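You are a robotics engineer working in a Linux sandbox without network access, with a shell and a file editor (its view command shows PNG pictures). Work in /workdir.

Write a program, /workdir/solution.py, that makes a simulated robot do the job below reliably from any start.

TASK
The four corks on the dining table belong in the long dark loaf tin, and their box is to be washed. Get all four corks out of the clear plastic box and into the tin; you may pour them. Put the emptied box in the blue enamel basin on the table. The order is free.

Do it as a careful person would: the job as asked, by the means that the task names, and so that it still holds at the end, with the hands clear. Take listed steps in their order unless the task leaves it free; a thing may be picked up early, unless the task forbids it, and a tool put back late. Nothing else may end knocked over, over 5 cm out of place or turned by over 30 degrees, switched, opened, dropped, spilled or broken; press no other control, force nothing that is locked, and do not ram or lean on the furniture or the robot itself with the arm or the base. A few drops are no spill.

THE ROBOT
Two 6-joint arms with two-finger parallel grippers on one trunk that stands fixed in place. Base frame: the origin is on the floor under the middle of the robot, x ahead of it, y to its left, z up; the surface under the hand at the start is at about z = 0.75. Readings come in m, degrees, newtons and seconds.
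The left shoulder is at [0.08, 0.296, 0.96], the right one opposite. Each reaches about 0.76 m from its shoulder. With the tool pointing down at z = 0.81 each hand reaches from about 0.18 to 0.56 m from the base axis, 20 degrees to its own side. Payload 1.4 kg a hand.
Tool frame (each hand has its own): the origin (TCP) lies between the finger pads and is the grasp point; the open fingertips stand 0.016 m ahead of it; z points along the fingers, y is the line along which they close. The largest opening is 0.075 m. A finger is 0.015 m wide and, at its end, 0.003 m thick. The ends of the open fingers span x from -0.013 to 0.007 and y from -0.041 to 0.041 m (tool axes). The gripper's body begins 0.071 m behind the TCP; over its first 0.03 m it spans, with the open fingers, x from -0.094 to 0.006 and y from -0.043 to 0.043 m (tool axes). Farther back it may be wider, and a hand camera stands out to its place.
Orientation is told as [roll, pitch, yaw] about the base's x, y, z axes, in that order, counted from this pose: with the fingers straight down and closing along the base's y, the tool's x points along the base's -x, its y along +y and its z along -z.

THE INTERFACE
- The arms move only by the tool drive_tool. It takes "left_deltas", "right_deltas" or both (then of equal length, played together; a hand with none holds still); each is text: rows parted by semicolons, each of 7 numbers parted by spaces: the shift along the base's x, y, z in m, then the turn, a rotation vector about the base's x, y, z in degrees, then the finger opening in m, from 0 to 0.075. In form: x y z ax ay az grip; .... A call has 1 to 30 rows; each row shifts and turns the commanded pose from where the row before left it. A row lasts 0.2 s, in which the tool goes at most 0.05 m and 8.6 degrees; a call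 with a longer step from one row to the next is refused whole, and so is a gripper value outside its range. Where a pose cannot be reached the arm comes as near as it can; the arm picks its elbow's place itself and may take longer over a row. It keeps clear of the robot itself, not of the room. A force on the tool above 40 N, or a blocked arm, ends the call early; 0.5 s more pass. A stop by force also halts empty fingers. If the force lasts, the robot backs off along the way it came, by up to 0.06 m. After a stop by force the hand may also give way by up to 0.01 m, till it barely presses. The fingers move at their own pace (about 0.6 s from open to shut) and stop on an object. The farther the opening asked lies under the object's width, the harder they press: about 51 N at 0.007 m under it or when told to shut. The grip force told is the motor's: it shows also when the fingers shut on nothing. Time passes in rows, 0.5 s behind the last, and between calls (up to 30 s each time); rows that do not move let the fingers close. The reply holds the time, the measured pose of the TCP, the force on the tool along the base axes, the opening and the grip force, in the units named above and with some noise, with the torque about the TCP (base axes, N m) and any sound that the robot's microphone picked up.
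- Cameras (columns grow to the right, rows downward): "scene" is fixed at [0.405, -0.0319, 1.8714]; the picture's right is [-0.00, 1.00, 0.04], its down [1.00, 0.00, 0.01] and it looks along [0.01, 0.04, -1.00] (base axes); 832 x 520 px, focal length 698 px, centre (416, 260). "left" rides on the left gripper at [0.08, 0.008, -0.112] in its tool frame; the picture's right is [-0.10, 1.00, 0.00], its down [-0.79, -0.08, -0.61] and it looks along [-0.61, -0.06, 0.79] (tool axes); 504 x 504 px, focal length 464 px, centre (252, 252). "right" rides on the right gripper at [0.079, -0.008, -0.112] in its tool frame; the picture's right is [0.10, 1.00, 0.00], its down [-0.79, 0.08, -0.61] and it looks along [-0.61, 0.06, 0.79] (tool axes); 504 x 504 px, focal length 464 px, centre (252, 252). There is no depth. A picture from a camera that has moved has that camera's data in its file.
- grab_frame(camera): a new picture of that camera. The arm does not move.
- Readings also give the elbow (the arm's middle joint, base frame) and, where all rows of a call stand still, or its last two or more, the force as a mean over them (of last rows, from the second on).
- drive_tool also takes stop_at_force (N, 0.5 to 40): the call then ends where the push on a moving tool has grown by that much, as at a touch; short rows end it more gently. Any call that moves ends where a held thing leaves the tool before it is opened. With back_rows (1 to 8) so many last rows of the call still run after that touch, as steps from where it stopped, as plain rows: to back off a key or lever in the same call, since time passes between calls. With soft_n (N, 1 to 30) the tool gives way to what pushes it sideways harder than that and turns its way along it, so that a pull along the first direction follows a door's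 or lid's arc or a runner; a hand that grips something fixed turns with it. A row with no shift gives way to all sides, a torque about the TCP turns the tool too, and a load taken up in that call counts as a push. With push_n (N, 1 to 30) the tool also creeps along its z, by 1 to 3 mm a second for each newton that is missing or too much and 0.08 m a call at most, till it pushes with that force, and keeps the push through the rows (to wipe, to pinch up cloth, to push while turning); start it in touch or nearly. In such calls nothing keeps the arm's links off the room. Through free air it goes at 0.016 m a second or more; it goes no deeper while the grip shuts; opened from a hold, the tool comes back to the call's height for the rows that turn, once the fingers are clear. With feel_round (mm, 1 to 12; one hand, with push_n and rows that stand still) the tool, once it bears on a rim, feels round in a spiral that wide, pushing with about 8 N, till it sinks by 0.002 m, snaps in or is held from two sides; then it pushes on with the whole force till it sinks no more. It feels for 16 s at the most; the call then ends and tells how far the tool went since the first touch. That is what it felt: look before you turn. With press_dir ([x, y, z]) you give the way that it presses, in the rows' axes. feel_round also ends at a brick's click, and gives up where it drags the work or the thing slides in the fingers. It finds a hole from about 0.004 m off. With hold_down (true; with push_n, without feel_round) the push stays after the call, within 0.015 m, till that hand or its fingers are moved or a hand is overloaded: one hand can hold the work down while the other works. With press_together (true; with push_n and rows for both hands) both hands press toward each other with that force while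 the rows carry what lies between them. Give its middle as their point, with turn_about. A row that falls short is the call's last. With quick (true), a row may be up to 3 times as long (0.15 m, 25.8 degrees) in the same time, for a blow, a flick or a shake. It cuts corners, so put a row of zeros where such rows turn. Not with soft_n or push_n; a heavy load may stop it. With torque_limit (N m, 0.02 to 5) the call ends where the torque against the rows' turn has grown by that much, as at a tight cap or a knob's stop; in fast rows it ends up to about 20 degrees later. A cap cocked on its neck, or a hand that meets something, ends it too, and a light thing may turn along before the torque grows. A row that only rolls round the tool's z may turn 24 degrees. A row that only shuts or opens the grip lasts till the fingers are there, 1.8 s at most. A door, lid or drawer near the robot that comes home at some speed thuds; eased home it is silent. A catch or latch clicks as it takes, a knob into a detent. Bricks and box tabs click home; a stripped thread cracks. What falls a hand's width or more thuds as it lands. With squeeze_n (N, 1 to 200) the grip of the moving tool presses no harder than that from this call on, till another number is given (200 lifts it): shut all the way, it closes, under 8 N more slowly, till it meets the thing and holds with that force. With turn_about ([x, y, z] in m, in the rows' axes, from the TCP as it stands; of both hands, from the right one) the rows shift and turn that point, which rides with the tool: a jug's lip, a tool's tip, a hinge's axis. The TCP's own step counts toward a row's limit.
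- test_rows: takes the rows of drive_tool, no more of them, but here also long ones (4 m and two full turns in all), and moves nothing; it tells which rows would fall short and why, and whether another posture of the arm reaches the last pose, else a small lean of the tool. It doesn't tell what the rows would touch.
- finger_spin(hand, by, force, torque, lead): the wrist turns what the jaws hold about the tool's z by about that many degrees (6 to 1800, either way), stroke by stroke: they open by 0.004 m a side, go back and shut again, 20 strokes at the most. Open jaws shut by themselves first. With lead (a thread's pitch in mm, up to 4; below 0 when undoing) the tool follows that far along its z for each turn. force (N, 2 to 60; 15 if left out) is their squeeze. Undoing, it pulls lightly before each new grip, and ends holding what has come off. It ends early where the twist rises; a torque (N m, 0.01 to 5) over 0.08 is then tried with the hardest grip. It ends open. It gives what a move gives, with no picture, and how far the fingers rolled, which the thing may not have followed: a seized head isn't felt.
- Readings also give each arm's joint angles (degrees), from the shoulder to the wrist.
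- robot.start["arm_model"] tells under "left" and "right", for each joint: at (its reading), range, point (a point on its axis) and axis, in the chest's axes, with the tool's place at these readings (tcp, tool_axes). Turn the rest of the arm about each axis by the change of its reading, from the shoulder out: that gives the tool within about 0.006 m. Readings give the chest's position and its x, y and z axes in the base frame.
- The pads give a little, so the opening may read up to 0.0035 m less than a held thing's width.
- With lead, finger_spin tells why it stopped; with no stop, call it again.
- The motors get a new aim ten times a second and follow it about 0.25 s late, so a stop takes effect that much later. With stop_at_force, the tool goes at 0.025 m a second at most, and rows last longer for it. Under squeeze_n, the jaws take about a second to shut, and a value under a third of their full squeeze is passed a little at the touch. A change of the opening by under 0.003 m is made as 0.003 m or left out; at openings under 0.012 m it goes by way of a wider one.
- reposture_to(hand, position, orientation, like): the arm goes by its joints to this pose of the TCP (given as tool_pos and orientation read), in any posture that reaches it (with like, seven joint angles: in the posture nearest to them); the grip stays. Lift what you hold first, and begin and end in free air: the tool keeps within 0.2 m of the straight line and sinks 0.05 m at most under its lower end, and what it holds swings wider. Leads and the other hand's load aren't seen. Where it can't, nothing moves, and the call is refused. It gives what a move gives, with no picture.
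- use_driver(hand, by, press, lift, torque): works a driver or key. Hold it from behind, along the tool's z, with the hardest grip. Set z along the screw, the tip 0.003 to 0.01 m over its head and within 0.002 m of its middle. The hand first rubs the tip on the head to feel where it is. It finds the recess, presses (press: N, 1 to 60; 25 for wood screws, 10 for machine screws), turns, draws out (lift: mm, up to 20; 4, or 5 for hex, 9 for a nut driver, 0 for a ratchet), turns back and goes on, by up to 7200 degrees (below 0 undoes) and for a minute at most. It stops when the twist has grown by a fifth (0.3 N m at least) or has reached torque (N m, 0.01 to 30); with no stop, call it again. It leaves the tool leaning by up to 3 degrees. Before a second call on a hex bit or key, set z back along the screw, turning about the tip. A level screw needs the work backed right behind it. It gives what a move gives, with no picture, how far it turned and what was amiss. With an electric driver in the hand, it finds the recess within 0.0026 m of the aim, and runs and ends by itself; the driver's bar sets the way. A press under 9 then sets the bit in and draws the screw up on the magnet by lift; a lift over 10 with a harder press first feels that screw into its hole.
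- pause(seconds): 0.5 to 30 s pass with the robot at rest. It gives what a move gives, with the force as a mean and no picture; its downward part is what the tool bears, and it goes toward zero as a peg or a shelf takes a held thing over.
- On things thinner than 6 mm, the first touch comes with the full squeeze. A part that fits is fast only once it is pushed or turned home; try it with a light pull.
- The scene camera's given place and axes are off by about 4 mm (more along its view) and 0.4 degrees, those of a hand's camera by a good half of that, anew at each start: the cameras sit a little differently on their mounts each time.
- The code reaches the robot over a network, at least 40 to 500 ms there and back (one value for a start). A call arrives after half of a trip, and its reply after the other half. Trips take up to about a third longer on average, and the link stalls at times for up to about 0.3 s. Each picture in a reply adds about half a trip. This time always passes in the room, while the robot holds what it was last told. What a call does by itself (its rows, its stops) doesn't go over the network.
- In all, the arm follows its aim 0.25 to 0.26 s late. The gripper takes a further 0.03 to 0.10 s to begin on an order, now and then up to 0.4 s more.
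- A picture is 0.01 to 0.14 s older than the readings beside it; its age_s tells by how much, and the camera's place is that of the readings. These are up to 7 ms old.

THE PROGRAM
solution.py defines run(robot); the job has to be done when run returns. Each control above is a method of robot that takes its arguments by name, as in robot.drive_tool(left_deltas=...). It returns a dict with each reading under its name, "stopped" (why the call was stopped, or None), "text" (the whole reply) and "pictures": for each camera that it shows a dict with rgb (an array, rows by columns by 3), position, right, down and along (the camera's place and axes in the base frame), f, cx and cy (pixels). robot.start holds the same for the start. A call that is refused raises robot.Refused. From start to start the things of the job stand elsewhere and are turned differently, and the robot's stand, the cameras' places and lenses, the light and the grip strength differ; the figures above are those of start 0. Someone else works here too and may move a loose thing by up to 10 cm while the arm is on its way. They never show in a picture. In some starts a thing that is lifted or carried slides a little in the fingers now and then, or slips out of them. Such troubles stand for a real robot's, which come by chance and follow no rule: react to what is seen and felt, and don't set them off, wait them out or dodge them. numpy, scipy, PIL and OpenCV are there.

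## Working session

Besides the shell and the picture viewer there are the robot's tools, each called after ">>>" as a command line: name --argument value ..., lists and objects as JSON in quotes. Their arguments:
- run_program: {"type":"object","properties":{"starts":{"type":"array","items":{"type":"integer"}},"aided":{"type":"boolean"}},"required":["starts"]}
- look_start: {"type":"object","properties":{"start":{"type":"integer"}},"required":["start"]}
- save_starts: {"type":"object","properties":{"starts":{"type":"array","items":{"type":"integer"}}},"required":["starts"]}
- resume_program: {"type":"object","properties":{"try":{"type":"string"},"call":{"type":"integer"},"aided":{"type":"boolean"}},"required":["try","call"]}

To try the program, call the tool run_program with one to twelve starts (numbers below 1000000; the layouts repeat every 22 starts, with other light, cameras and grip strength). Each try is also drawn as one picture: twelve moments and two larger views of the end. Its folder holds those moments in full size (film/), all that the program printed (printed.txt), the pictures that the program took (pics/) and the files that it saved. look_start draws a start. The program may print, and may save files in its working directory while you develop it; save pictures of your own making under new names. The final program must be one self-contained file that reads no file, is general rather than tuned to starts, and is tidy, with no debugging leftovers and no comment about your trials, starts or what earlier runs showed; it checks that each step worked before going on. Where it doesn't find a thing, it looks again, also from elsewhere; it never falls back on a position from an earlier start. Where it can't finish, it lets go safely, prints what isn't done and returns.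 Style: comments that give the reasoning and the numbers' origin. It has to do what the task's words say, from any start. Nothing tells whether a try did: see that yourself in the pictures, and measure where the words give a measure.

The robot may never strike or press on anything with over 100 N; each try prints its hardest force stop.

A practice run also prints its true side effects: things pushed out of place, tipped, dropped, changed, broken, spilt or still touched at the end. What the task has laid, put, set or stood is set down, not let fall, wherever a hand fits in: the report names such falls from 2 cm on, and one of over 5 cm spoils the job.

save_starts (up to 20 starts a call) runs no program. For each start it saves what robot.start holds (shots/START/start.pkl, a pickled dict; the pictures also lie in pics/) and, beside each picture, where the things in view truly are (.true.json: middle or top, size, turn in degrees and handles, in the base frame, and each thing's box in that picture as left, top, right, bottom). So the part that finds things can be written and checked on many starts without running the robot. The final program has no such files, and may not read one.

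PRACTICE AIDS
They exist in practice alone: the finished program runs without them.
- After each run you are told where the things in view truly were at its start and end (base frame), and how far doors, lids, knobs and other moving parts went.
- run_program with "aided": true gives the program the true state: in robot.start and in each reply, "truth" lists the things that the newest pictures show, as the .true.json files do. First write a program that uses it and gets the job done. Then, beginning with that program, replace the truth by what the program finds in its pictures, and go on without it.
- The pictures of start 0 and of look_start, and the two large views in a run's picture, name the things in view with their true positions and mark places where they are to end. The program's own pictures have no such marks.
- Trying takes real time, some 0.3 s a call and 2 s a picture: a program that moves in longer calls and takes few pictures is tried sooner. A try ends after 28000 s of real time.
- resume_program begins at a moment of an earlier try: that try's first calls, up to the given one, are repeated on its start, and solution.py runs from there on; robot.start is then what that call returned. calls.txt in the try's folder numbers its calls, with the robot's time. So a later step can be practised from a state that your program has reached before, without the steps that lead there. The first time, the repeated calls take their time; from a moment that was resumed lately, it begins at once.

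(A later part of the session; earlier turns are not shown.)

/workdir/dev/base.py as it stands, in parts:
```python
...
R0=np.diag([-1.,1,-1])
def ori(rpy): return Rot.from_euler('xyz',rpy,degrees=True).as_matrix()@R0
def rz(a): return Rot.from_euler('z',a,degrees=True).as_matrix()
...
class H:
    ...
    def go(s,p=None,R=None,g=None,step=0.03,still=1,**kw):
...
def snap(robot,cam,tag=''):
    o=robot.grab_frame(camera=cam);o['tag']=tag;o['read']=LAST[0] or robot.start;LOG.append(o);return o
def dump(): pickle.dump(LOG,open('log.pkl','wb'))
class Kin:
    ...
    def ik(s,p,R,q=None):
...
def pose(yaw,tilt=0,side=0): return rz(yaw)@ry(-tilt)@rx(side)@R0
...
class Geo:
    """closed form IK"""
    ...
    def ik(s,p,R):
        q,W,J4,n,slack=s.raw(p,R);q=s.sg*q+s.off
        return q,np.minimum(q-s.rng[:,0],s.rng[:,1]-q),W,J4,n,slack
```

```bash
cd /workdir; cat >> dev/base.py <<'E'
SECT=np.array([(0.014,-0.004,0.007,0.003),(0,-0.013,0.008,0.006),(-0.02,-0.03,0.009,0.011),(-0.035,-0.045,0.010,0.016),(-0.05,-0.07,0.011,0.022),(-0.056,-0.094,0.012,0.024),(-0.07,-0.094,0.012,0.024)])
def hand_pts(g):
    z=np.linspace(0.014,-0.07,13);S=[np.interp(-z,-SECT[:,0],SECT[:,k]) for k in(1,2,3)]
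    P=[np.stack([x,sg*(g/2+S[2]),z],-1) for x in S[:2] for sg in(-1,1)]
    return np.concatenate(P+[[[x,y,-0.112] for x in(0.07,0.098) for y in(-0.02,0.02)]])
def sd_rect(P,c,yaw,half,rad):
    a=np.radians(yaw);dx=P[...,0]-c[0];dy=P[...,1]-c[1]
    u=np.abs(dx*np.cos(a)+dy*np.sin(a))-half[0]+rad;v=np.abs(-dx*np.sin(a)+dy*np.cos(a))-half[1]+rad
    return np.hypot(np.maximum(u,0),np.maximum(v,0))+np.minimum(np.maximum(u,v),0)-rad
Y,T,S=[a.ravel() for a in np.meshgrid(np.arange(-90,171,10.),np.arange(0,36,5.),np.arange(-20,21,5.),indexing='ij')]
CAND=Rot.from_euler('xyz',np.stack([S,-T,Y],-1),degrees=True).as_matrix()@R0
def plan_pick(G,p,c,yaw,half,others,g=0.044,rad=0.018):
    P=p+hand_pts(g)@CAND.swapaxes(-1,-2)
    sd=-sd_rect(P,c,yaw,half,rad);h=P[...,2]-0.82
    cl=np.where(h>0,np.hypot(np.maximum(sd,0),h),np.maximum(sd,h)).min(-1)
    for o in others:
        cl=np.minimum(cl,np.hypot(np.maximum(np.hypot(P[...,0]-o[0],P[...,1]-o[1])-0.016,0),np.maximum(P[...,2]-0.782,0)).min(-1))
    mm=np.min([G.ik(p+[0,0,dz],CAND)[1].min(-1) for dz in(0,0.085)],0)
    sc=np.minimum(cl*1000,10)-np.abs(S)*0.15-np.maximum(0,15-mm)*0.3-100*(mm<4)
    i=sc.argmax();return CAND[i],(Y[i],T[i],S[i]),cl[i],mm[i]
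E
cat > dev/t3.py <<'E'
import sys;sys.path.insert(0,'dev')
from base import *
s=pickle.load(open('shots/0/start.pkl','rb'))
G=Geo(s,'right')
for bx in(0.37,0.42,0.47,0.52):
  for by in(-0.06,-0.01,0.04,0.09):
    C=[np.array([bx+a,by+b,0.78]) for a in(-.03,.03) for b in(-.03,.03)]
    out=[]
    for i,p in enumerate(C):
        R,a,cl,mm=plan_pick(G,p,(bx,by),0,(0.062,0.062),C[i+1:])
        out.append('%4d %2d %3d cl%5.1f m%3d'%(*a,cl*1000,mm))
    print(bx,by,' | '.join(out))
E
python3 dev/t3.py
```

```text
0.37 -0.06    0  5 -15 cl  4.2 m 23 |    0  5  15 cl  4.2 m 47 |   90  5 -15 cl  4.2 m 49 |  -10 25  20 cl  3.4 m 57
0.37 -0.01    0  5 -15 cl  4.2 m 17 |    0  5  15 cl  4.2 m 44 |   90  5 -15 cl  4.2 m 45 |  -10 25  20 cl  3.4 m 66
0.37 0.04   90 10  15 cl  4.1 m 15 |    0  5  15 cl  4.2 m 40 |   90  5 -15 cl  4.2 m 39 |  -10 25  20 cl  3.4 m 63
0.37 0.09   90 15  15 cl  2.7 m 15 |    0  5  15 cl  4.2 m 34 |   90  5 -15 cl  4.2 m 31 |  -10 25  20 cl  3.4 m 57
0.42 -0.06    0  5 -15 cl  4.2 m 18 |    0  5  15 cl  4.2 m 41 |   90  5 -15 cl  4.2 m 45 |  100 25 -20 cl  3.4 m 60
0.42 -0.01    0 10 -15 cl  4.1 m 17 |    0  5  15 cl  4.2 m 38 |   90  5 -15 cl  4.2 m 40 |  100 25 -20 cl  3.4 m 62
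0.42 0.04    0 15 -15 cl  2.7 m 12 |    0  5  15 cl  4.2 m 33 |   90  5 -15 cl  4.2 m 33 |  100 25 -20 cl  3.4 m 58
0.42 0.09    0 20 -10 cl -1.7 m 15 |    0  5  15 cl  4.2 m 23 |   90  5 -15 cl  4.2 m 21 |  100 25 -20 cl  3.4 m 51
0.47 -0.06    0 10 -15 cl  4.1 m 18 |    0  5  15 cl  4.2 m 34 |   90  5 -15 cl  4.2 m 39 |  -10 25  20 cl  3.4 m 61
0.47 -0.01    0 15 -15 cl  2.7 m 16 |    0  5  15 cl  4.2 m 29 |   90  5 -15 cl  4.2 m 33 |  -10 25  20 cl  3.4 m 57
0.47 0.04    0 20 -15 cl  0.9 m 10 |    0  5  15 cl  4.2 m 19 |   90  5 -15 cl  4.2 m 23 |  -10 25  20 cl  3.4 m 51
0.47 0.09    0 20  -5 cl -4.5 m 13 |    0 10  15 cl  4.1 m 11 |   90 10 -15 cl  4.1 m 11 |  -10 25  20 cl  3.4 m 35
0.52 -0.06    0 15 -15 cl  2.7 m 16 |    0  5  15 cl  4.2 m 21 |   90  5 -15 cl  4.2 m 30 |  -10 25  20 cl  3.4 m 53
0.52 -0.01    0 20 -15 cl  0.9 m 13 |    0 10  15 cl  4.1 m 24 |   90  5 -15 cl  4.2 m 18 |  -10 25  20 cl  3.4 m 48
0.52 0.04    0 25 -10 cl -3.3 m 18 |    0 10  15 cl  4.1 m 11 |   90  5 -15 cl  4.2 m 11 |  -10 25  20 cl  3.4 m 25
0.52 0.09    0 20 -10 cl -1.7 m  4 |    0 10  15 cl  4.1 m 11 |   90  5 -15 cl  4.2 m 11 |  -10 25  20 cl  3.4 m 11
```

```bash
cd /workdir; cat dev/base.py > solution.py; cat >> solution.py <<'E'
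def thing(o,n): return [t for t in o['truth'] if t['name']==n]
def run(robot):
    L=H(robot,'left');Rr=H(robot,'right')
    L.go([0.30,0.45,1.0],pose(0,10))
    # push the box's wall from outside with the finger's back, flare and straight edge
    for yaw,dirn in((0,1),(90,1),(90,-1)):
      for depth,ext in((0.008,0.004),(0.02,0.008),(0.035,0.012),(0.05,0.018),(0.06,0.022)):
        b=np.array(thing(robot.grab_frame(camera='scene'),'food box')[0]['centre'])
        e=ext+0.01 if yaw==0 else (0.01 if dirn<0 else 0.008+depth*0.9)
        if dirn<0: continue
        z=0.82-depth+0.016
        y0=b[1]-dirn*(0.065+e+0.012)
        Rr.go([b[0],y0,0.86],pose(yaw),0.02)
        Rr.go([b[0],y0,z],step=0.01)
        for k in range(12):
            o=Rr.go(Rr.p+[0,dirn*0.004,0],still=1)
            t=thing(o,'food box')[0]
            if abs(t['centre'][1]-b[1])>0.0015: break
        p=np.array(o['right_tool_pos'])
        print('RES',yaw,dirn,'rim at tool z %.1f'%((p[2]-0.82)*1000),'extent %.1f'%((dirn*(t['centre'][1]-p[1])-0.065)*1000),t['centre'],t['yaw'],t['tilt'])
        Rr.go(Rr.p+[0,-dirn*0.005,0]);Rr.go([b[0],y0,0.86])
E
```

```text
(no output)
```

>>> run_program --starts '[8]' --aided true

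```text
start 8: the program ran to its end; ended at 138 s after 123 calls; force stops 0; side effects: none; picture: runs/005_start8/film.png
truly, at the start (base frame, m): cork middle [0.5, -0.04, 0.768], turned 90.0 degrees; loaf tin middle [0.409, -0.361, 0.785], turned -60.0 degrees; cork middle [0.5, 0.02, 0.768], turned 90.0 degrees; cork middle [0.44, -0.04, 0.768], turned 90.0 degrees; cork middle [0.44, 0.02, 0.768], turned 90.0 degrees; food box middle [0.47, -0.01, 0.785], turned 90.0 degrees; enamel basin middle [0.49, 0.25, 0.786], turned 90.0 degrees
truly, at the end (base frame, m): cork middle [0.5, -0.01, 0.768], turned 88.0 degrees; loaf tin middle [0.409, -0.361, 0.785], turned -60.0 degrees; cork middle [0.502, 0.051, 0.768], turned 88.0 degrees; cork middle [0.439, -0.007, 0.768], turned 88.0 degrees; cork middle [0.442, 0.053, 0.768], turned 88.0 degrees; food box middle [0.471, 0.022, 0.785], turned 88.0 degrees; enamel basin middle [0.49, 0.25, 0.786], turned 90.0 degrees; pepper shaker middle [0.65, -0.26, 0.792], turned 90.0 degrees; salt shaker middle [0.65, -0.32, 0.792], turned 90.0 degrees; tumbler middle [0.81, -0.02, 0.808], turned 90.0 degrees
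 0.1 -0.5  0.1] F [-5.8, -3.8, 1.3] w 0.0203 0.1 [31.8, 56.7, 0.0, 64.0, 58.9, 90.2, -58.2] None []
right t 120.5 cmd [ 0.47  -0.083  0.786] err [ 2.  -2.8  5.8] [ 0.1 -0.4 -0. ] F [-5.4, -4.2, 0.1] w 0.0203 0.1 [32.1, 57.2, 0.0, 62.8, 59.6, 90.2, -57.9] None []
RES 90 1 rim at tool z -28.2 extent 39.8 [0.47, 0.019, 0.785] 88.0 0
right t 121.5 cmd [ 0.47  -0.088  0.786] err [2.2 1.  6. ] [ 0.1 -0.5 -0.1] F [2.8, 1.6, 2.1] w 0.0203 0.0 [32.0, 57.2, 0.0, 62.9, 59.5, 90.2, -57.9] None []
right t 123.0 cmd [ 0.47  -0.115  0.86 ] err [-1.9  0.1 -6.2] [-0.7  0.8 -0.1] F [-1.9, -0.2, -1.7] w 0.0203 0.0 [29.4, 50.2, 0.0, 61.6, 69.3, 90.2, -60.4] None []
right t 124.3 cmd [ 0.47 -0.12  0.86] err [ 0.8  1.6 -2.6] [-0.5  0.4 -0.1] F [5.5, 3.9, 0.2] w 0.0203 0.0 [28.8, 49.6, 0.0, 61.8, 69.1, 90.2, -61.1] None []
right t 126.9 cmd [ 0.47  -0.12   0.776] err [3.8 1.7 9. ] [ 0.2 -0.8 -0.1] F [0.0, -0.4, 1.7] w 0.0203 0.0 [28.7, 53.6, 0.0, 71.3, 54.2, 90.2, -61.2] None []
right t 128.0 cmd [ 0.47  -0.116  0.776] err [ 1.6 -1.3  5.6] [ 0.  -0.4  0.1] F [-4.3, -2.8, 1.2] w 0.0203 0.0 [28.9, 54.1, 0.0, 71.3, 54.3, 90.2, -61.1] None []
right t 129.0 cmd [ 0.47  -0.112  0.776] err [ 2.  -2.3  5.3] [ 0.  -0.5  0.1] F [-3.6, -3.1, 1.2] w 0.0203 0.0 [29.2, 54.5, 0.0, 70.5, 54.5, 90.2, -60.8] None []
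right t 130.1 cmd [ 0.47  -0.108  0.776] err [ 2.7 -2.3  5.9] [ 0.1 -0.6  0.1] F [-2.1, -1.8, 0.2] w 0.0203 0.1 [29.6, 54.9, 0.0, 69.6, 54.9, 90.2, -60.5] None []
right t 131.1 cmd [ 0.47  -0.104  0.776] err [ 2.1 -1.7  6.2] [ 0.1 -0.5  0.1] F [-5.6, -3.1, 1.3] w 0.0203 0.0 [30.1, 55.4, 0.0, 68.6, 55.5, 90.2, -60.0] None []
right t 132.2 cmd [ 0.47  -0.1    0.776] err [ 1.3 -1.4  5.7] [ 0.1 -0.5  0.1] F [-4.0, -3.2, 0.3] w 0.0203 0.1 [30.6, 55.8, 0.0, 68.0, 55.8, 90.2, -59.5] None []
right t 133.2 cmd [ 0.47  -0.096  0.776] err [ 1.9 -1.3  5.8] [ 0.1 -0.5  0.1] F [-4.1, -3.9, 1.1] w 0.0203 0.0 [31.0, 56.5, 0.0, 66.7, 56.4, 90.2, -59.1] None []
right t 134.3 cmd [ 0.47  -0.092  0.776] err [ 2.1 -1.8  6.7] [-0.  -0.4  0. ] F [-5.4, -5.0, 1.2] w 0.0203 0.0 [31.3, 57.0, 0.0, 65.4, 57.1, 90.2, -58.7] None []
RES 90 1 rim at tool z -37.3 extent 50.8 [0.471, 0.022, 0.785] 88.0 0
right t 135.3 cmd [ 0.47  -0.097  0.776] err [2.9 1.7 6.6] [ 0.1 -0.6 -0.1] F [3.9, 3.0, 1.5] w 0.0203 0.1 [31.1, 56.9, 0.0, 65.7, 56.9, 90.2, -58.8] None []
right t 136.8 cmd [ 0.47 -0.12  0.86] err [-2.5 -0.7 -6.4] [-0.7  0.8 -0.1] F [-1.1, 0.7, -1.5] w 0.0203 0.1 [28.8, 49.2, 0.0, 63.5, 68.3, 90.2, -61.1] None []
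```

```bash
cd /workdir; grep RES runs/005*/printed.txt; head -30 runs/005*/printed.txt | cut -c1-220
```

```text
RES 0 1 rim at tool z 12.3 extent 11.7 [0.47, -0.007, 0.785] 90.0 0
RES 0 1 rim at tool z 0.2 extent 12.7 [0.47, -0.003, 0.785] 90.0 0
RES 0 1 rim at tool z -13.9 extent 15.7 [0.47, 0.0, 0.785] 90.0 0
RES 0 1 rim at tool z -29.1 extent 21.3 [0.47, 0.002, 0.785] 90.0 0
RES 0 1 rim at tool z -38.8 extent 24.6 [0.47, 0.004, 0.785] 90.0 0
RES 90 1 rim at tool z 13.1 extent 4.1 [0.47, 0.007, 0.785] 90.0 0
RES 90 1 rim at tool z 1.9 extent 13.0 [0.47, 0.012, 0.785] 89.0 0
RES 90 1 rim at tool z -12.7 extent 25.5 [0.47, 0.015, 0.785] 89.0 0
RES 90 1 rim at tool z -28.2 extent 39.8 [0.47, 0.019, 0.785] 88.0 0
RES 90 1 rim at tool z -37.3 extent 50.8 [0.471, 0.022, 0.785] 88.0 0
left t 3.2 cmd [0.3  0.45 1.  ] err [-3.2 -2.3 -1.5] [-0.2  0.5  0.2] F [-2.3, -3.0, -2.8] w 0.0749 0.1 [-30.4, 2.4, 0.0, 97.0, 72.5, 85.0, -29.9] None []
right t 6.4 cmd [ 0.47  -0.101  0.86 ] err [2.5 2.1 4.5] [ 0.  -0.5  0. ] F [-13.3, -5.3, -1.9] w 0.0203 0.1 [23.8, 58.4, 0.0, 43.9, 77.3, 90.2, 23.8] None []
right t 8.2 cmd [ 0.47  -0.101  0.828] err [1.6 1.4 5.3] [ 0.  -0.5  0. ] F [3.2, 0.8, 1.8] w 0.0203 0.0 [23.8, 58.4, 0.0, 51.0, 70.2, 90.2, 23.8] None []
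right t 9.2 cmd [ 0.47  -0.097  0.828] err [ 1.2 -1.7  4. ] [-0.1 -0.3  0.1] F [-6.3, -3.2, 0.1] w 0.0203 0.1 [23.9, 58.7, 0.0, 50.6, 70.4, 90.2, 23.8] None []
right t 10.3 cmd [ 0.47  -0.093  0.828] err [ 2.6 -2.9  3.3] [ 0.  -0.5  0.1] F [-5.9, -4.7, -0.4] w 0.0203 0.0 [24.2, 59.3, 0.0, 49.5, 70.7, 90.2, 24.0] None []
right t 11.3 cmd [ 0.47  -0.089  0.828] err [ 1.8 -1.7  4. ] [ 0.  -0.5  0.2] F [-6.3, -3.1, -0.3] w 0.0203 0.0 [24.8, 59.8, 0.0, 48.5, 71.2, 90.2, 24.5] None []
right t 12.4 cmd [ 0.47  -0.085  0.828] err [ 2.  -2.   3.4] [ 0.  -0.5  0.2] F [-6.2, -3.5, -0.2] w 0.0203 0.0 [25.1, 60.6, 0.0, 47.2, 71.8, 90.2, 24.9] None []
right t 13.4 cmd [ 0.47  -0.081  0.828] err [ 2.  -2.7  4.3] [ 0.  -0.4  0.2] F [-7.3, -3.5, -0.1] w 0.0203 0.2 [25.5, 61.2, 0.0, 45.8, 72.6, 90.2, 25.3] None []
RES 0 1 rim at tool z 12.3 extent 11.7 [0.47, -0.007, 0.785] 90.0 0
right t 14.5 cmd [ 0.47  -0.086  0.828] err [0.6 0.1 0.4] [-0.2 -0.   0.1] F [1.6, 1.1, 0.6] w 0.0203 0.1 [25.3, 61.1, 0.0, 46.9, 72.0, 90.2, 25.2] None []
right t 15.7 cmd [ 0.47  -0.101  0.86 ] err [-2.4 -1.2 -9.7] [-0.8  1.2  0. ] F [-0.5, 0.4, -3.3] w 0.0203 0.1 [23.8, 59.2, 0.0, 45.9, 76.3, 90.2, 23.8] None []
right t 17.0 cmd [ 0.47  -0.102  0.86 ] err [-1.6 -0.5 -7.6] [-0.6  0.9  0. ] F [4.4, 2.7, -0.4] w 0.0203 0.1 [23.7, 58.8, 0.0, 46.0, 76.2, 90.2, 23.6] None []
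right t 18.8 cmd [ 0.47  -0.102  0.816] err [0.7 0.3 3.2] [-0.1 -0.3 -0. ] F [2.9, 1.4, 0.7] w 0.0203 0.1 [23.6, 58.8, 0.0, 53.4, 67.6, 90.2, 23.6] None []
right t 19.9 cmd [ 0.47  -0.098  0.816] err [ 1.3 -1.2  3.4] [-0.1 -0.4  0.2] F [-8.8, -4.0, -0.4] w 0.0203 0.0 [23.9, 59.1, 0.0, 52.8, 67.8, 90.2, 23.7] None []
right t 20.9 cmd [ 0.47  -0.094  0.816] err [ 1.8 -3.   3.8] [ 0.  -0.5  0.2] F [-6.2, -4.4, -0.5] w 0.0203 0.1 [24.1, 59.4, 0.0, 52.2, 68.0, 90.2, 23.9] None []
right t 21.9 cmd [ 0.47  -0.09   0.816] err [ 2.  -2.2  3.9] [ 0.  -0.5  0.2] F [-6.6, -3.6, -0.8] w 0.0203 0.1 [24.6, 60.1, 0.0, 50.6, 68.8, 90.2, 24.4] None []
right t 23.0 cmd [ 0.47  -0.086  0.816] err [ 2.3 -2.5  3.7] [ 0.  -0.5  0.2] F [-7.3, -3.4, 0.4] w 0.0203 0.0 [25.0, 60.8, 0.0, 49.5, 69.2, 90.2, 24.7] None []
right t 24.0 cmd [ 0.47  -0.082  0.816] err [ 2.4 -2.6  4. ] [ 0.  -0.5  0.2] F [-6.2, -3.8, -0.9] w 0.0203 0.0 [25.4, 61.5, 0.0, 48.1, 70.0, 90.2, 25.1] None []
right t 25.1 cmd [ 0.47  -0.078  0.816] err [ 2.8 -2.7  4.2] [ 0.  -0.4  0.2] F [-7.1, -5.2, 0.7] w 0.0203 0.0 [25.7, 62.3, 0.0, 46.4, 70.9, 90.2, 25.5] None []
RES 0 1 rim at tool z 0.2 extent 12.7 [0.47, -0.003, 0.785] 90.0 0
right t 26.1 cmd [ 0.47  -0.083  0.816] err [ 1.8 -0.   0.7] [-0.1 -0.2  0.1] F [2.6, 1.6, 0.4] w 0.0203 0.1 [25.5, 62.2, 0.0, 47.4, 70.3, 90.2, 25.5] None []
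right t 27.4 cmd [ 0.47  -0.102  0.86 ] err [ -2.1  -0.2 -10. ] [-0.7  1.1  0. ] F [1.9, 1.5, -1.7] w 0.0203 0.0 [23.7, 59.2, 0.0, 46.0, 76.2, 90.2, 23.7] None []
right t 28.6 cmd [ 0.47  -0.102  0.86 ] err [ -2.   -0.2 -10. ] [-0.7  1.1  0. ] F [0.7, 0.1, -1.7] w 0.0203 0.0 [23.7, 59.2, 0.0, 46.0, 76.2, 90.2, 23.7] None []
right t 30.7 cmd [ 0.47  -0.102  0.801] err [3.5 1.4 8.3] [ 0.2 -1.   0. ] F [0.2, 1.8, 2.1] w 0.0203 0.2 [23.6, 59.2, 0.0, 54.7, 65.1, 90.2, 23.6] None []
right t 31.7 cmd [ 0.47  -0.098  0.801] err [ 1.2 -2.1  3. ] [-0.1 -0.2  0.2] F [-6.3, -2.9, 0.7] w 0.0203 0.1 [23.8, 60.0, 0.0, 54.7, 65.2, 90.2, 23.6] None []
right t 32.8 cmd [ 0.47  -0.094  0.801] err [ 2.3 -3.1  3.4] [ 0.  -0.5  0.2] F [-5.6, -3.2, 1.0] w 0.0203 0.1 [24.1, 60.4, 0.0, 53.7, 65.5, 90.2, 23.9] None []
right t 33.8 cmd [ 0.47  -0.09   0.801] err [ 2.3 -2.   4. ] [ 0.  -0.6  0.2] F [-6.1, -3.7, 0.1] w 0.0203 0.1 [24.6, 60.9, 0.0, 52.5, 66.0, 90.2, 24.4] None []
right t 34.9 cmd [ 0.47  -0.086  0.801] err [ 2.3 -2.1  3.7] [ 0.  -0.4  0.2] F [-6.3, -3.8, -1.0] w 0.0203 0.1 [25.0, 61.7, 0.0, 51.1, 66.8, 90.2, 24.8] None []
right t 36.0 cmd [ 0.47  -0.082  0.801] err [ 1.9 -1.7  4.4] [ 0.  -0.4  0.3] F [-6.5, -3.7, 0.4] w 0.0203 0.0 [25.5, 62.3, 0.0, 49.8, 67.6, 90.2, 25.2] None []
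right t 37.0 cmd [ 0.47  -0.078  0.801] err [ 2.3 -2.7  5.1] [ 0.  -0.4  0.2] F [-6.4, -4.0, -0.1] w 0.0203 0.1 [25.7, 62.8, 0.0, 48.7, 68.1, 90.2, 25.5] None []
```

```bash
cd /workdir; cat > dev/t4.py <<'E'
import sys,re,glob;sys.path.insert(0,'dev')
from base import *
np.set_printoptions(suppress=True,precision=2,linewidth=200,sign=' ',floatmode='fixed')
s=pickle.load(open('shots/8/start.pkl','rb'))
G=Geo(s,'right');prev=None;n=0
for l in open(glob.glob('runs/005*/printed.txt')[0]):
    if not l.startswith('right'): continue
    a=re.findall(r'\[([^\]]*)\]',l)
    p=np.array(a[0].split(),float);q=np.array(a[4].split(','),float)[[0,1,3,4,5,6]]
    qc=G.ik(p,pose(0 if q[5]>0 else 90))[0]
    n+=1
    if prev is not None and (n<24 or 56<n<80): print('dcmd',qc-prev,' lag',qc-q)
    prev=qc
E
python3 dev/t4.py
```

```text
dcmd [ 0.00  0.73  5.91 -6.64  0.00  0.00]  lag [-0.13  0.05  1.11 -0.75 -0.20 -0.13]
dcmd [ 0.42  0.57 -1.08  0.51  0.00  0.42]  lag [ 0.20  0.32  0.43 -0.44 -0.20  0.30]
dcmd [ 0.42  0.59 -1.13  0.54  0.00  0.42]  lag [ 0.32  0.32  0.39 -0.20 -0.20  0.52]
dcmd [ 0.42  0.62 -1.19  0.57  0.00  0.42]  lag [ 0.13  0.44  0.21 -0.14 -0.20  0.43]
dcmd [ 0.41  0.65 -1.25  0.60  0.00  0.41]  lag [ 0.25  0.29  0.26 -0.14 -0.20  0.45]
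dcmd [ 0.41  0.68 -1.31  0.63  0.00  0.41]  lag [ 0.26  0.38  0.34 -0.31 -0.20  0.46]
dcmd [-0.51 -0.85  1.63 -0.78  0.00 -0.51]  lag [-0.06 -0.37  0.88 -0.49 -0.20  0.04]
dcmd [-1.57 -3.00 -1.58  4.58  0.00 -1.57]  lag [-0.13 -1.47  0.30 -0.21 -0.20 -0.13]
dcmd [-0.11 -0.16  0.30 -0.14  0.00 -0.11]  lag [-0.13 -1.24  0.50 -0.26 -0.20 -0.03]
dcmd [ 0.00  1.32  7.53 -8.86  0.00  0.00]  lag [-0.03  0.09  0.63 -0.51 -0.20 -0.03]
dcmd [ 0.42  0.54 -1.03  0.49  0.00  0.42]  lag [ 0.09  0.33  0.20 -0.22 -0.20  0.29]
dcmd [ 0.42  0.56 -1.08  0.51  0.00  0.42]  lag [ 0.31  0.59 -0.28  0.09 -0.20  0.51]
dcmd [ 0.42  0.59 -1.13  0.54  0.00  0.42]  lag [ 0.23  0.48  0.20 -0.17 -0.20  0.43]
dcmd [ 0.41  0.61 -1.18  0.57  0.00  0.41]  lag [ 0.24  0.39  0.12 -0.00 -0.20  0.54]
dcmd [ 0.41  0.64 -1.24  0.59  0.00  0.41]  lag [ 0.26  0.33  0.28 -0.21 -0.20  0.55]
dcmd [ 0.41  0.67 -1.30  0.63  0.00  0.41]  lag [ 0.36  0.21  0.68 -0.48 -0.20  0.56]
dcmd [-0.51 -0.84  1.62 -0.78  0.00 -0.51]  lag [ 0.05 -0.53  1.30 -0.66 -0.20  0.05]
dcmd [-1.98 -4.11 -2.20  6.30  0.00 -1.98]  lag [-0.13 -1.64  0.50 -0.26 -0.20 -0.13]
dcmd [ 0.00  0.00  0.00  0.00  0.00  0.00]  lag [-0.13 -1.64  0.50 -0.26 -0.20 -0.13]
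dcmd [  0.00   2.22   9.28 -11.50   0.00   0.00]  lag [-0.03  0.59  1.08 -0.66 -0.20 -0.03]
dcmd [ 0.42  0.52 -1.00  0.48  0.00  0.42]  lag [ 0.19  0.30  0.08 -0.28 -0.20  0.39]
dcmd [ 0.42  0.54 -1.04  0.50  0.00  0.42]  lag [ 0.31  0.44  0.04 -0.08 -0.20  0.51]
dcmd [ 0.38  0.78 -1.49  0.70  0.00  0.38]  lag [ 0.21  0.50  0.16 -0.15 -0.10  0.31]
dcmd [ 0.38  0.82 -1.56  0.74  0.00  0.38]  lag [ 0.39  0.72 -0.20 -0.21 -0.10  0.39]
dcmd [-0.47 -1.02  1.94 -0.92  0.00 -0.47]  lag [ 0.01  0.00  1.04 -0.63 -0.20  0.01]
dcmd [-2.25 -5.31  2.64  2.67  0.00 -2.25]  lag [-0.14 -0.41 -0.13  0.24 -0.20 -0.34]
dcmd [-0.89 -1.49  2.74 -1.25  0.00 -0.89]  lag [-0.13 -0.90  0.72 -0.60 -0.20 -0.33]
dcmd [ 0.00  2.13  6.19 -8.33  0.00  0.00]  lag [-0.13  0.53  0.81 -0.63 -0.20 -0.23]
dcmd [ 0.41  0.58 -1.09  0.51  0.00  0.41]  lag [ 0.08  0.62 -0.09 -0.22 -0.20  0.08]
dcmd [ 0.40  0.60 -1.13  0.53  0.00  0.40]  lag [ 0.28  0.52  0.08 -0.09 -0.20  0.28]
dcmd [ 0.40  0.62 -1.17  0.55  0.00  0.40]  lag [ 0.18  0.54  0.21 -0.15 -0.20  0.28]
dcmd [ 0.40  0.64 -1.21  0.57  0.00  0.40]  lag [ 0.28  0.68 -0.10 -0.08 -0.20  0.28]
dcmd [ 0.39  0.67 -1.26  0.59  0.00  0.39]  lag [ 0.27  0.75 -0.06 -0.08 -0.20  0.27]
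dcmd [ 0.39  0.69 -1.31  0.62  0.00  0.39]  lag [ 0.26  0.74 -0.06 -0.16 -0.20  0.26]
dcmd [ 0.39  0.72 -1.36  0.65  0.00  0.39]  lag [ 0.35  0.85 -0.33 -0.12 -0.20  0.35]
dcmd [ 0.38  0.75 -1.42  0.68  0.00  0.38]  lag [ 0.23  1.00 -0.45 -0.14 -0.20  0.23]
dcmd [-0.48 -0.93  1.77 -0.84  0.00 -0.48]  lag [-0.05  0.17  1.22 -0.78 -0.20 -0.15]
dcmd [-2.68 -6.47  2.00  4.48  0.00 -2.68]  lag [-0.23 -0.80  0.62  0.10 -0.20 -0.43]
dcmd [-0.88 -1.34  2.44 -1.10  0.00 -0.88]  lag [-0.31 -1.04  0.75 -0.60 -0.20 -0.41]
dcmd [  0.00   3.41   7.41 -10.82   0.00   0.00]  lag [-0.21  0.67  0.67 -0.62 -0.20 -0.31]
dcmd [ 0.42  0.53 -1.00  0.47  0.00  0.42]  lag [ 0.01  0.80 -0.24 -0.15 -0.20  0.10]
dcmd [ 0.41  0.55 -1.03  0.49  0.00  0.41]  lag [ 0.12  0.44  0.03 -0.07 -0.20  0.22]
dcmd [ 0.41  0.56 -1.07  0.50  0.00  0.41]  lag [ 0.13  0.50  0.27 -0.16 -0.20  0.22]
dcmd [ 0.40  0.58 -1.10  0.52  0.00  0.40]  lag [ 0.23  0.58 -0.03 -0.14 -0.20  0.23]
dcmd [ 0.40  0.60 -1.14  0.54  0.00  0.40]  lag [ 0.23  0.68  0.03 -0.10 -0.20  0.33]
```

```bash
cd /workdir; sed -i 's/^SECT=.*/SECT=np.array([(0.015,-0.004,0.007,0.003),(0,-0.015,0.007,0.004),(-0.014,-0.027,0.008,0.007),(-0.029,-0.042,0.009,0.012),(-0.039,-0.053,0.010,0.016),(-0.056,-0.094,0.012,0.024),(-0.07,-0.094,0.012,0.024)])/' dev/base.py
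cat > dev/proto.py <<'E'
def things(o,n): return [t for t in o['truth'] if t['name']==n]
def brief(o):
    return ' '.join('%s(%.0f,%.0f,%.0f|%d,%d)'%(t['name'].split()[-1][:2],*(np.array(t['centre'])*1000),t['yaw'],t['tilt']) for t in o['truth'] if t['name'] in('cork','food box','loaf tin','enamel basin'))
class A:
    def __init__(s,robot,side):
        s.r=robot;s.side=side;s.G=Geo(robot.start,side);s.take(robot.start);s.p,s.R,s.g=s.m,s.Rm,0.075
    def take(s,o):
        s.last=o;s.m=np.array(o[s.side+'_tool_pos']);s.Rm=ori(o[s.side+'_orientation']);s.w=o[s.side+'_grip_width']
    def go(s,tag,*way,g=None,step=0.03,still=1,**kw):
        g=s.g if g is None else g;rows=[];p0,R0_=s.p,s.R
        for p,R in way:
            p=np.array(p,float);R=R0_ if R is None else R
            d=p-p0;w=Rot.from_matrix(R@R0_.T).as_rotvec(degrees=True)
            n=int(max(1,np.ceil(np.linalg.norm(d)/step),np.ceil(np.linalg.norm(w)/8)))
            rows+=[list(d/n)+list(w/n)+[g]]*n;p0,R0_=p,R
        rows+=[[0]*6+[g]]*still
        while rows:
            t=';'.join(' '.join('%.5f'%v for v in r) for r in rows[:30]);rows=rows[30:]
            o=s.r.drive_tool(**{s.side+'_deltas':t},**kw)
            if o['stopped']: break
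        s.take(o);LAST[0]=o;s.p,s.R,s.g=p0,R0_,g
        ex=[l for l in o['text'].split('\n') if not l.startswith(('left_','right_','chest','time','left j','right j'))]
        print('%5.1f'%o['time'],s.side[0],tag,(s.m*1000).round(0),'err',((s.m-s.p)*1000).round(0),'F',o[s.side+'_contact_force'],'w',s.w,o[s.side+'_grasp_force'],o['stopped'] or '',ex or '','\n          ',brief(o))
        if o['stopped'] or np.linalg.norm(s.m-s.p)>0.025: s.p,s.R=s.m,s.Rm
        return o
    def to(s,tag,p,**kw): return s.go(tag,(np.array(p)+s.p-s.m,None),**kw)
def inside(t,c,m=0): return sd_rect(np.array(c['centre']),t['centre'],t['yaw'],np.array(t['size'][:2])/2,0.015)<m
def run(robot):
    L=A(robot,'left');Rr=A(robot,'right');up=np.array([0,0,1.])
    L.go('park',([0.22,0.48,1.02],pose(40,10)))
    PARK=([0.2,-0.5,1.02],pose(-50,10))
    Rr.go('park',PARK)
    for it in range(7):
        o=snap(robot,'scene','survey');box=things(o,'food box')[0];tin=things(o,'loaf tin')[0]
        todo=[c for c in things(o,'cork') if not inside(tin,c)]
        if not todo: break
        c=min(todo,key=lambda c:np.hypot(c['centre'][0]-.06,c['centre'][1]+.3))
        for k in range(3):
            p=np.array(c['centre'])+[0,0,0.015]
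            if inside(box,c): R,a,cl,mm=plan_pick(Rr.G,p,box['centre'],box['yaw'],(0.063,0.063),[t['centre'] for t in todo if t is not c])
            else: R,a,cl,mm=plan_pick(Rr.G,p,p,0,(0.2,0.2),[t['centre'] for t in todo if t is not c])
            print('plan',a,cl,mm)
            Rr.go('hover',(p+0.10*up,R),(p+0.07*up,R),g=0.044)
            o=snap(robot,'right','hover')
            cs=things(o,'cork')
            if not cs: break
            c2=min(cs,key=lambda t:np.linalg.norm(np.array(t['centre'])-c['centre']))
            if np.linalg.norm(np.array(c2['centre'])-c['centre'])<0.005: break
            print('MOVED');c=None;break
        if c is None or not cs:
            Rr.go('park',(Rr.p+0.04*up,None),PARK);continue
        Rr.to('mid',p+0.026*up,step=0.015)
        o=snap(robot,'right','mid');c=min(things(o,'cork'),key=lambda t:np.linalg.norm(np.array(t['centre'])-c['centre']));p=np.array(c['centre'])+[0,0,0.015]
        Rr.to('down',p,step=0.01)
        snap(robot,'right','down')
        Rr.go('grip',g=0.0,squeeze_n=20)
        o=Rr.go('lift',(Rr.p+0.1*up,None),step=0.02)
        snap(robot,'right','held')
        if Rr.w>0.02:
            tin=things(snap(robot,'scene','carry'),'loaf tin')[0];n=4-len(todo)
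            u=np.array([np.cos(np.radians(tin['yaw'])),np.sin(np.radians(tin['yaw'])),0])
            q=np.array(tin['centre'])+u*[-0.069,0.069,-0.023,0.023][n];q[2]=0.787
            best=None
            for dy in range(-150,151,10):
                Q=rz(dy)@R;P=q+hand_pts(0.044)@Q.T;sd=-sd_rect(P,tin['centre'],tin['yaw'],(0.119,0.059),0.01);h=P[:,2]-0.82
                cl=np.where(h>0,np.hypot(np.maximum(sd,0),h),np.maximum(sd,h)).min()
                mm=min(Rr.G.ik(q+dz*up,Q)[1].min() for dz in(0,0.09))
                sc=min(cl*1000,15)-0.3*max(0,15-mm)-100*(mm<4)-abs(dy)*0.03
                if best is None or sc>best[0]: best=(sc,Q,cl,mm,dy)
            print('place',best[2:])
            o=Rr.go('carry',(q+0.095*up,best[1]),(q+0.08*up,None))
            snap(robot,'right','overtin')
            if Rr.w>0.02:
                Rr.to('lower',q,step=0.015);Rr.go('open',g=0.044,still=2);Rr.go('out',(Rr.p+0.1*up,None))
        Rr.go('park',PARK,g=0.075)
    o=snap(robot,'scene','empty');box=things(o,'food box')[0]
    for k in range(3):
        a=(box['yaw']+45)%90-45;p=np.array(box['centre'])+rz(a)@[0,0.064,0];p[2]=0.806;R=pose(a,20)
        L.go('hover',(p+0.1*up,R),(p+0.06*up,R),g=0.05)
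        o=snap(robot,'left','boxhover');o=snap(robot,'scene','boxhover');b2=things(o,'food box')[0]
        if np.linalg.norm(np.array(b2['centre'])-box['centre'])<0.005: break
        box=b2
    L.to('down',p,step=0.015);snap(robot,'left','boxdown');L.go('grip',g=0.0,squeeze_n=200)
    L.go('lift',(L.p+0.1*up,None),step=0.02);snap(robot,'left','boxheld')
    o=snap(robot,'scene','boxheld');b=np.array(things(o,'enamel basin')[0]['centre'])
    q=b+rz(a)@[0,0.064,0];q[2]=0.9
    L.go('carry',(q+0.015*up,None),(q,None));o=snap(robot,'left','overbasin');snap(robot,'scene','overbasin')
    q[2]=0.835;L.to('lower',q,step=0.015)
    for k in range(5): L.go('lower',(L.p-0.005*up,None))
    L.go('open',g=0.04,still=3);L.go('out',(L.p+0.1*up,None));L.go('park',([0.22,0.48,1.02],pose(40,10)))
    snap(robot,'scene','end')
    dump()
E
cat dev/base.py dev/proto.py > solution.py
```

```text
(no output)
```

>>> run_program --starts '[2]' --aided true

```text
start 2: the program ran to its end; ended at 198 s after 116 calls; force stops 0; side effects: none; picture: runs/006_start2/film.png
truly, at the start (base frame, m): cork middle [0.5, 0.01, 0.768], turned 90.0 degrees; loaf tin middle [0.383, -0.192, 0.785], turned -161.0 degrees; cork middle [0.5, 0.07, 0.768], turned 90.0 degrees; cork middle [0.44, 0.01, 0.768], turned 90.0 degrees; cork middle [0.44, 0.07, 0.768], turned 90.0 degrees; food box middle [0.47, 0.04, 0.785], turned 90.0 degrees; enamel basin middle [0.49, 0.3, 0.786], turned 90.0 degrees
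truly, at the end (base frame, m): cork middle [0.408, -0.186, 0.768], turned 79.0 degrees; loaf tin middle [0.383, -0.192, 0.785], turned -161.0 degrees; cork middle [0.541, 0.304, 0.79], turned 55.0 degrees; cork middle [0.455, -0.179, 0.768], turned -85.0 degrees; cork middle [0.315, -0.2, 0.768], turned 105.0 degrees; food box middle [0.488, 0.301, 0.809], turned 59.0 degrees; enamel basin middle [0.49, 0.3, 0.786], turned 90.0 degrees; napkin middle [0.41, -0.55, 0.752], its own corners [[0.486, -0.627, 0.751], [0.487, -0.62, 0.752], [0.482, -0.622, 0.753], [0.48, -0.623, 0.754]], 26% lying open; fork middle [0.55, -0.53, 0.752], turned 90.0 degrees
0,786|90,0)
182.8 l carry [523. 357. 901.] err [1. 1. 1.] F [-0.4, -0.5, 1.0] w 0.002 54.6   
           co(408,-186,768|79,82) ti(383,-192,785|-161,0) co(547,306,891|61,6) co(455,-179,768|-85,0) co(315,-200,768|105,0) bo(494,298,913|60,6) ba(490,300,786|90,0)
185.4 l lower [522. 356. 834.] err [1. 2. 1.] F [-0.1, 0.3, 0.6] w 0.002 54.8   
           co(408,-186,768|79,82) ti(383,-192,785|-161,0) co(546,305,824|61,6) co(455,-179,768|-85,0) co(315,-200,768|105,0) bo(492,298,846|60,6) ba(490,300,786|90,0)
186.5 l lower [522. 357. 829.] err [1. 2. 0.] F [0.0, -0.2, 1.3] w 0.002 54.7   
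           co(408,-186,768|79,82) ti(383,-192,785|-161,0) co(545,305,818|61,6) co(455,-179,768|-85,0) co(315,-200,768|105,0) bo(492,298,841|60,6) ba(490,300,786|90,0)
187.6 l lower [522. 356. 825.] err [2. 2. 1.] F [0.4, -0.3, 1.1] w 0.002 54.7   
           co(408,-186,768|79,82) ti(383,-192,785|-161,0) co(546,306,814|61,6) co(455,-179,768|-85,0) co(315,-200,768|105,0) bo(493,298,836|60,6) ba(490,300,786|90,0)
188.7 l lower [523. 356. 820.] err [2. 2. 1.] F [-1.1, -0.4, 1.2] w 0.002 55.1   
           co(408,-186,768|79,82) ti(383,-192,785|-161,0) co(547,306,809|61,6) co(455,-179,768|-85,0) co(315,-200,768|105,0) bo(493,298,831|60,6) ba(490,300,786|90,0)
189.9 l lower [523. 356. 815.] err [2. 1. 1.] F [0.2, -0.4, 1.3] w 0.002 54.6   
           co(408,-186,768|79,82) ti(383,-192,785|-161,0) co(547,306,804|61,6) co(455,-179,768|-85,0) co(315,-200,768|105,0) bo(493,298,827|60,6) ba(490,300,786|90,0)
191.0 l lower [523. 356. 809.] err [2. 2. 1.] F [-0.9, 0.6, 0.7] w 0.002 55.0   
           co(408,-186,768|79,82) ti(383,-192,785|-161,0) co(547,306,799|61,6) co(455,-179,768|-85,0) co(315,-200,768|105,0) bo(493,298,821|60,6) ba(490,300,786|90,0)
192.7 l open [522. 356. 808.] err [ 1.  2. -1.] F [-0.6, 0.5, 2.0] w 0.04 0.0   
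           co(408,-186,768|79,82) ti(383,-192,785|-161,0) co(541,304,790|55,2) co(455,-179,768|-85,0) co(315,-200,768|105,0) bo(488,301,809|59,2) ba(490,300,786|90,0)
194.4 l out [518. 355. 895.] err [ -2.   1. -13.] F [-0.1, -0.4, -2.9] w 0.04 0.1   
           co(408,-186,768|79,82) ti(383,-192,785|-161,0) co(541,304,790|55,2) co(455,-179,768|-85,0) co(315,-200,768|105,0) bo(488,301,809|59,2) ba(490,300,786|90,0)
197.8 l park [ 222.  481. 1016.] err [ 2.  1. -4.] F [0.9, 2.2, 0.9] w 0.04 0.1   
           co(408,-186,768|79,82) ti(383,-192,785|-161,0) co(541,304,790|55,2) co(455,-179,768|-85,0) co(315,-200,768|105,0) bo(488,301,809|59,2) ba(490,300,786|90,0)
```

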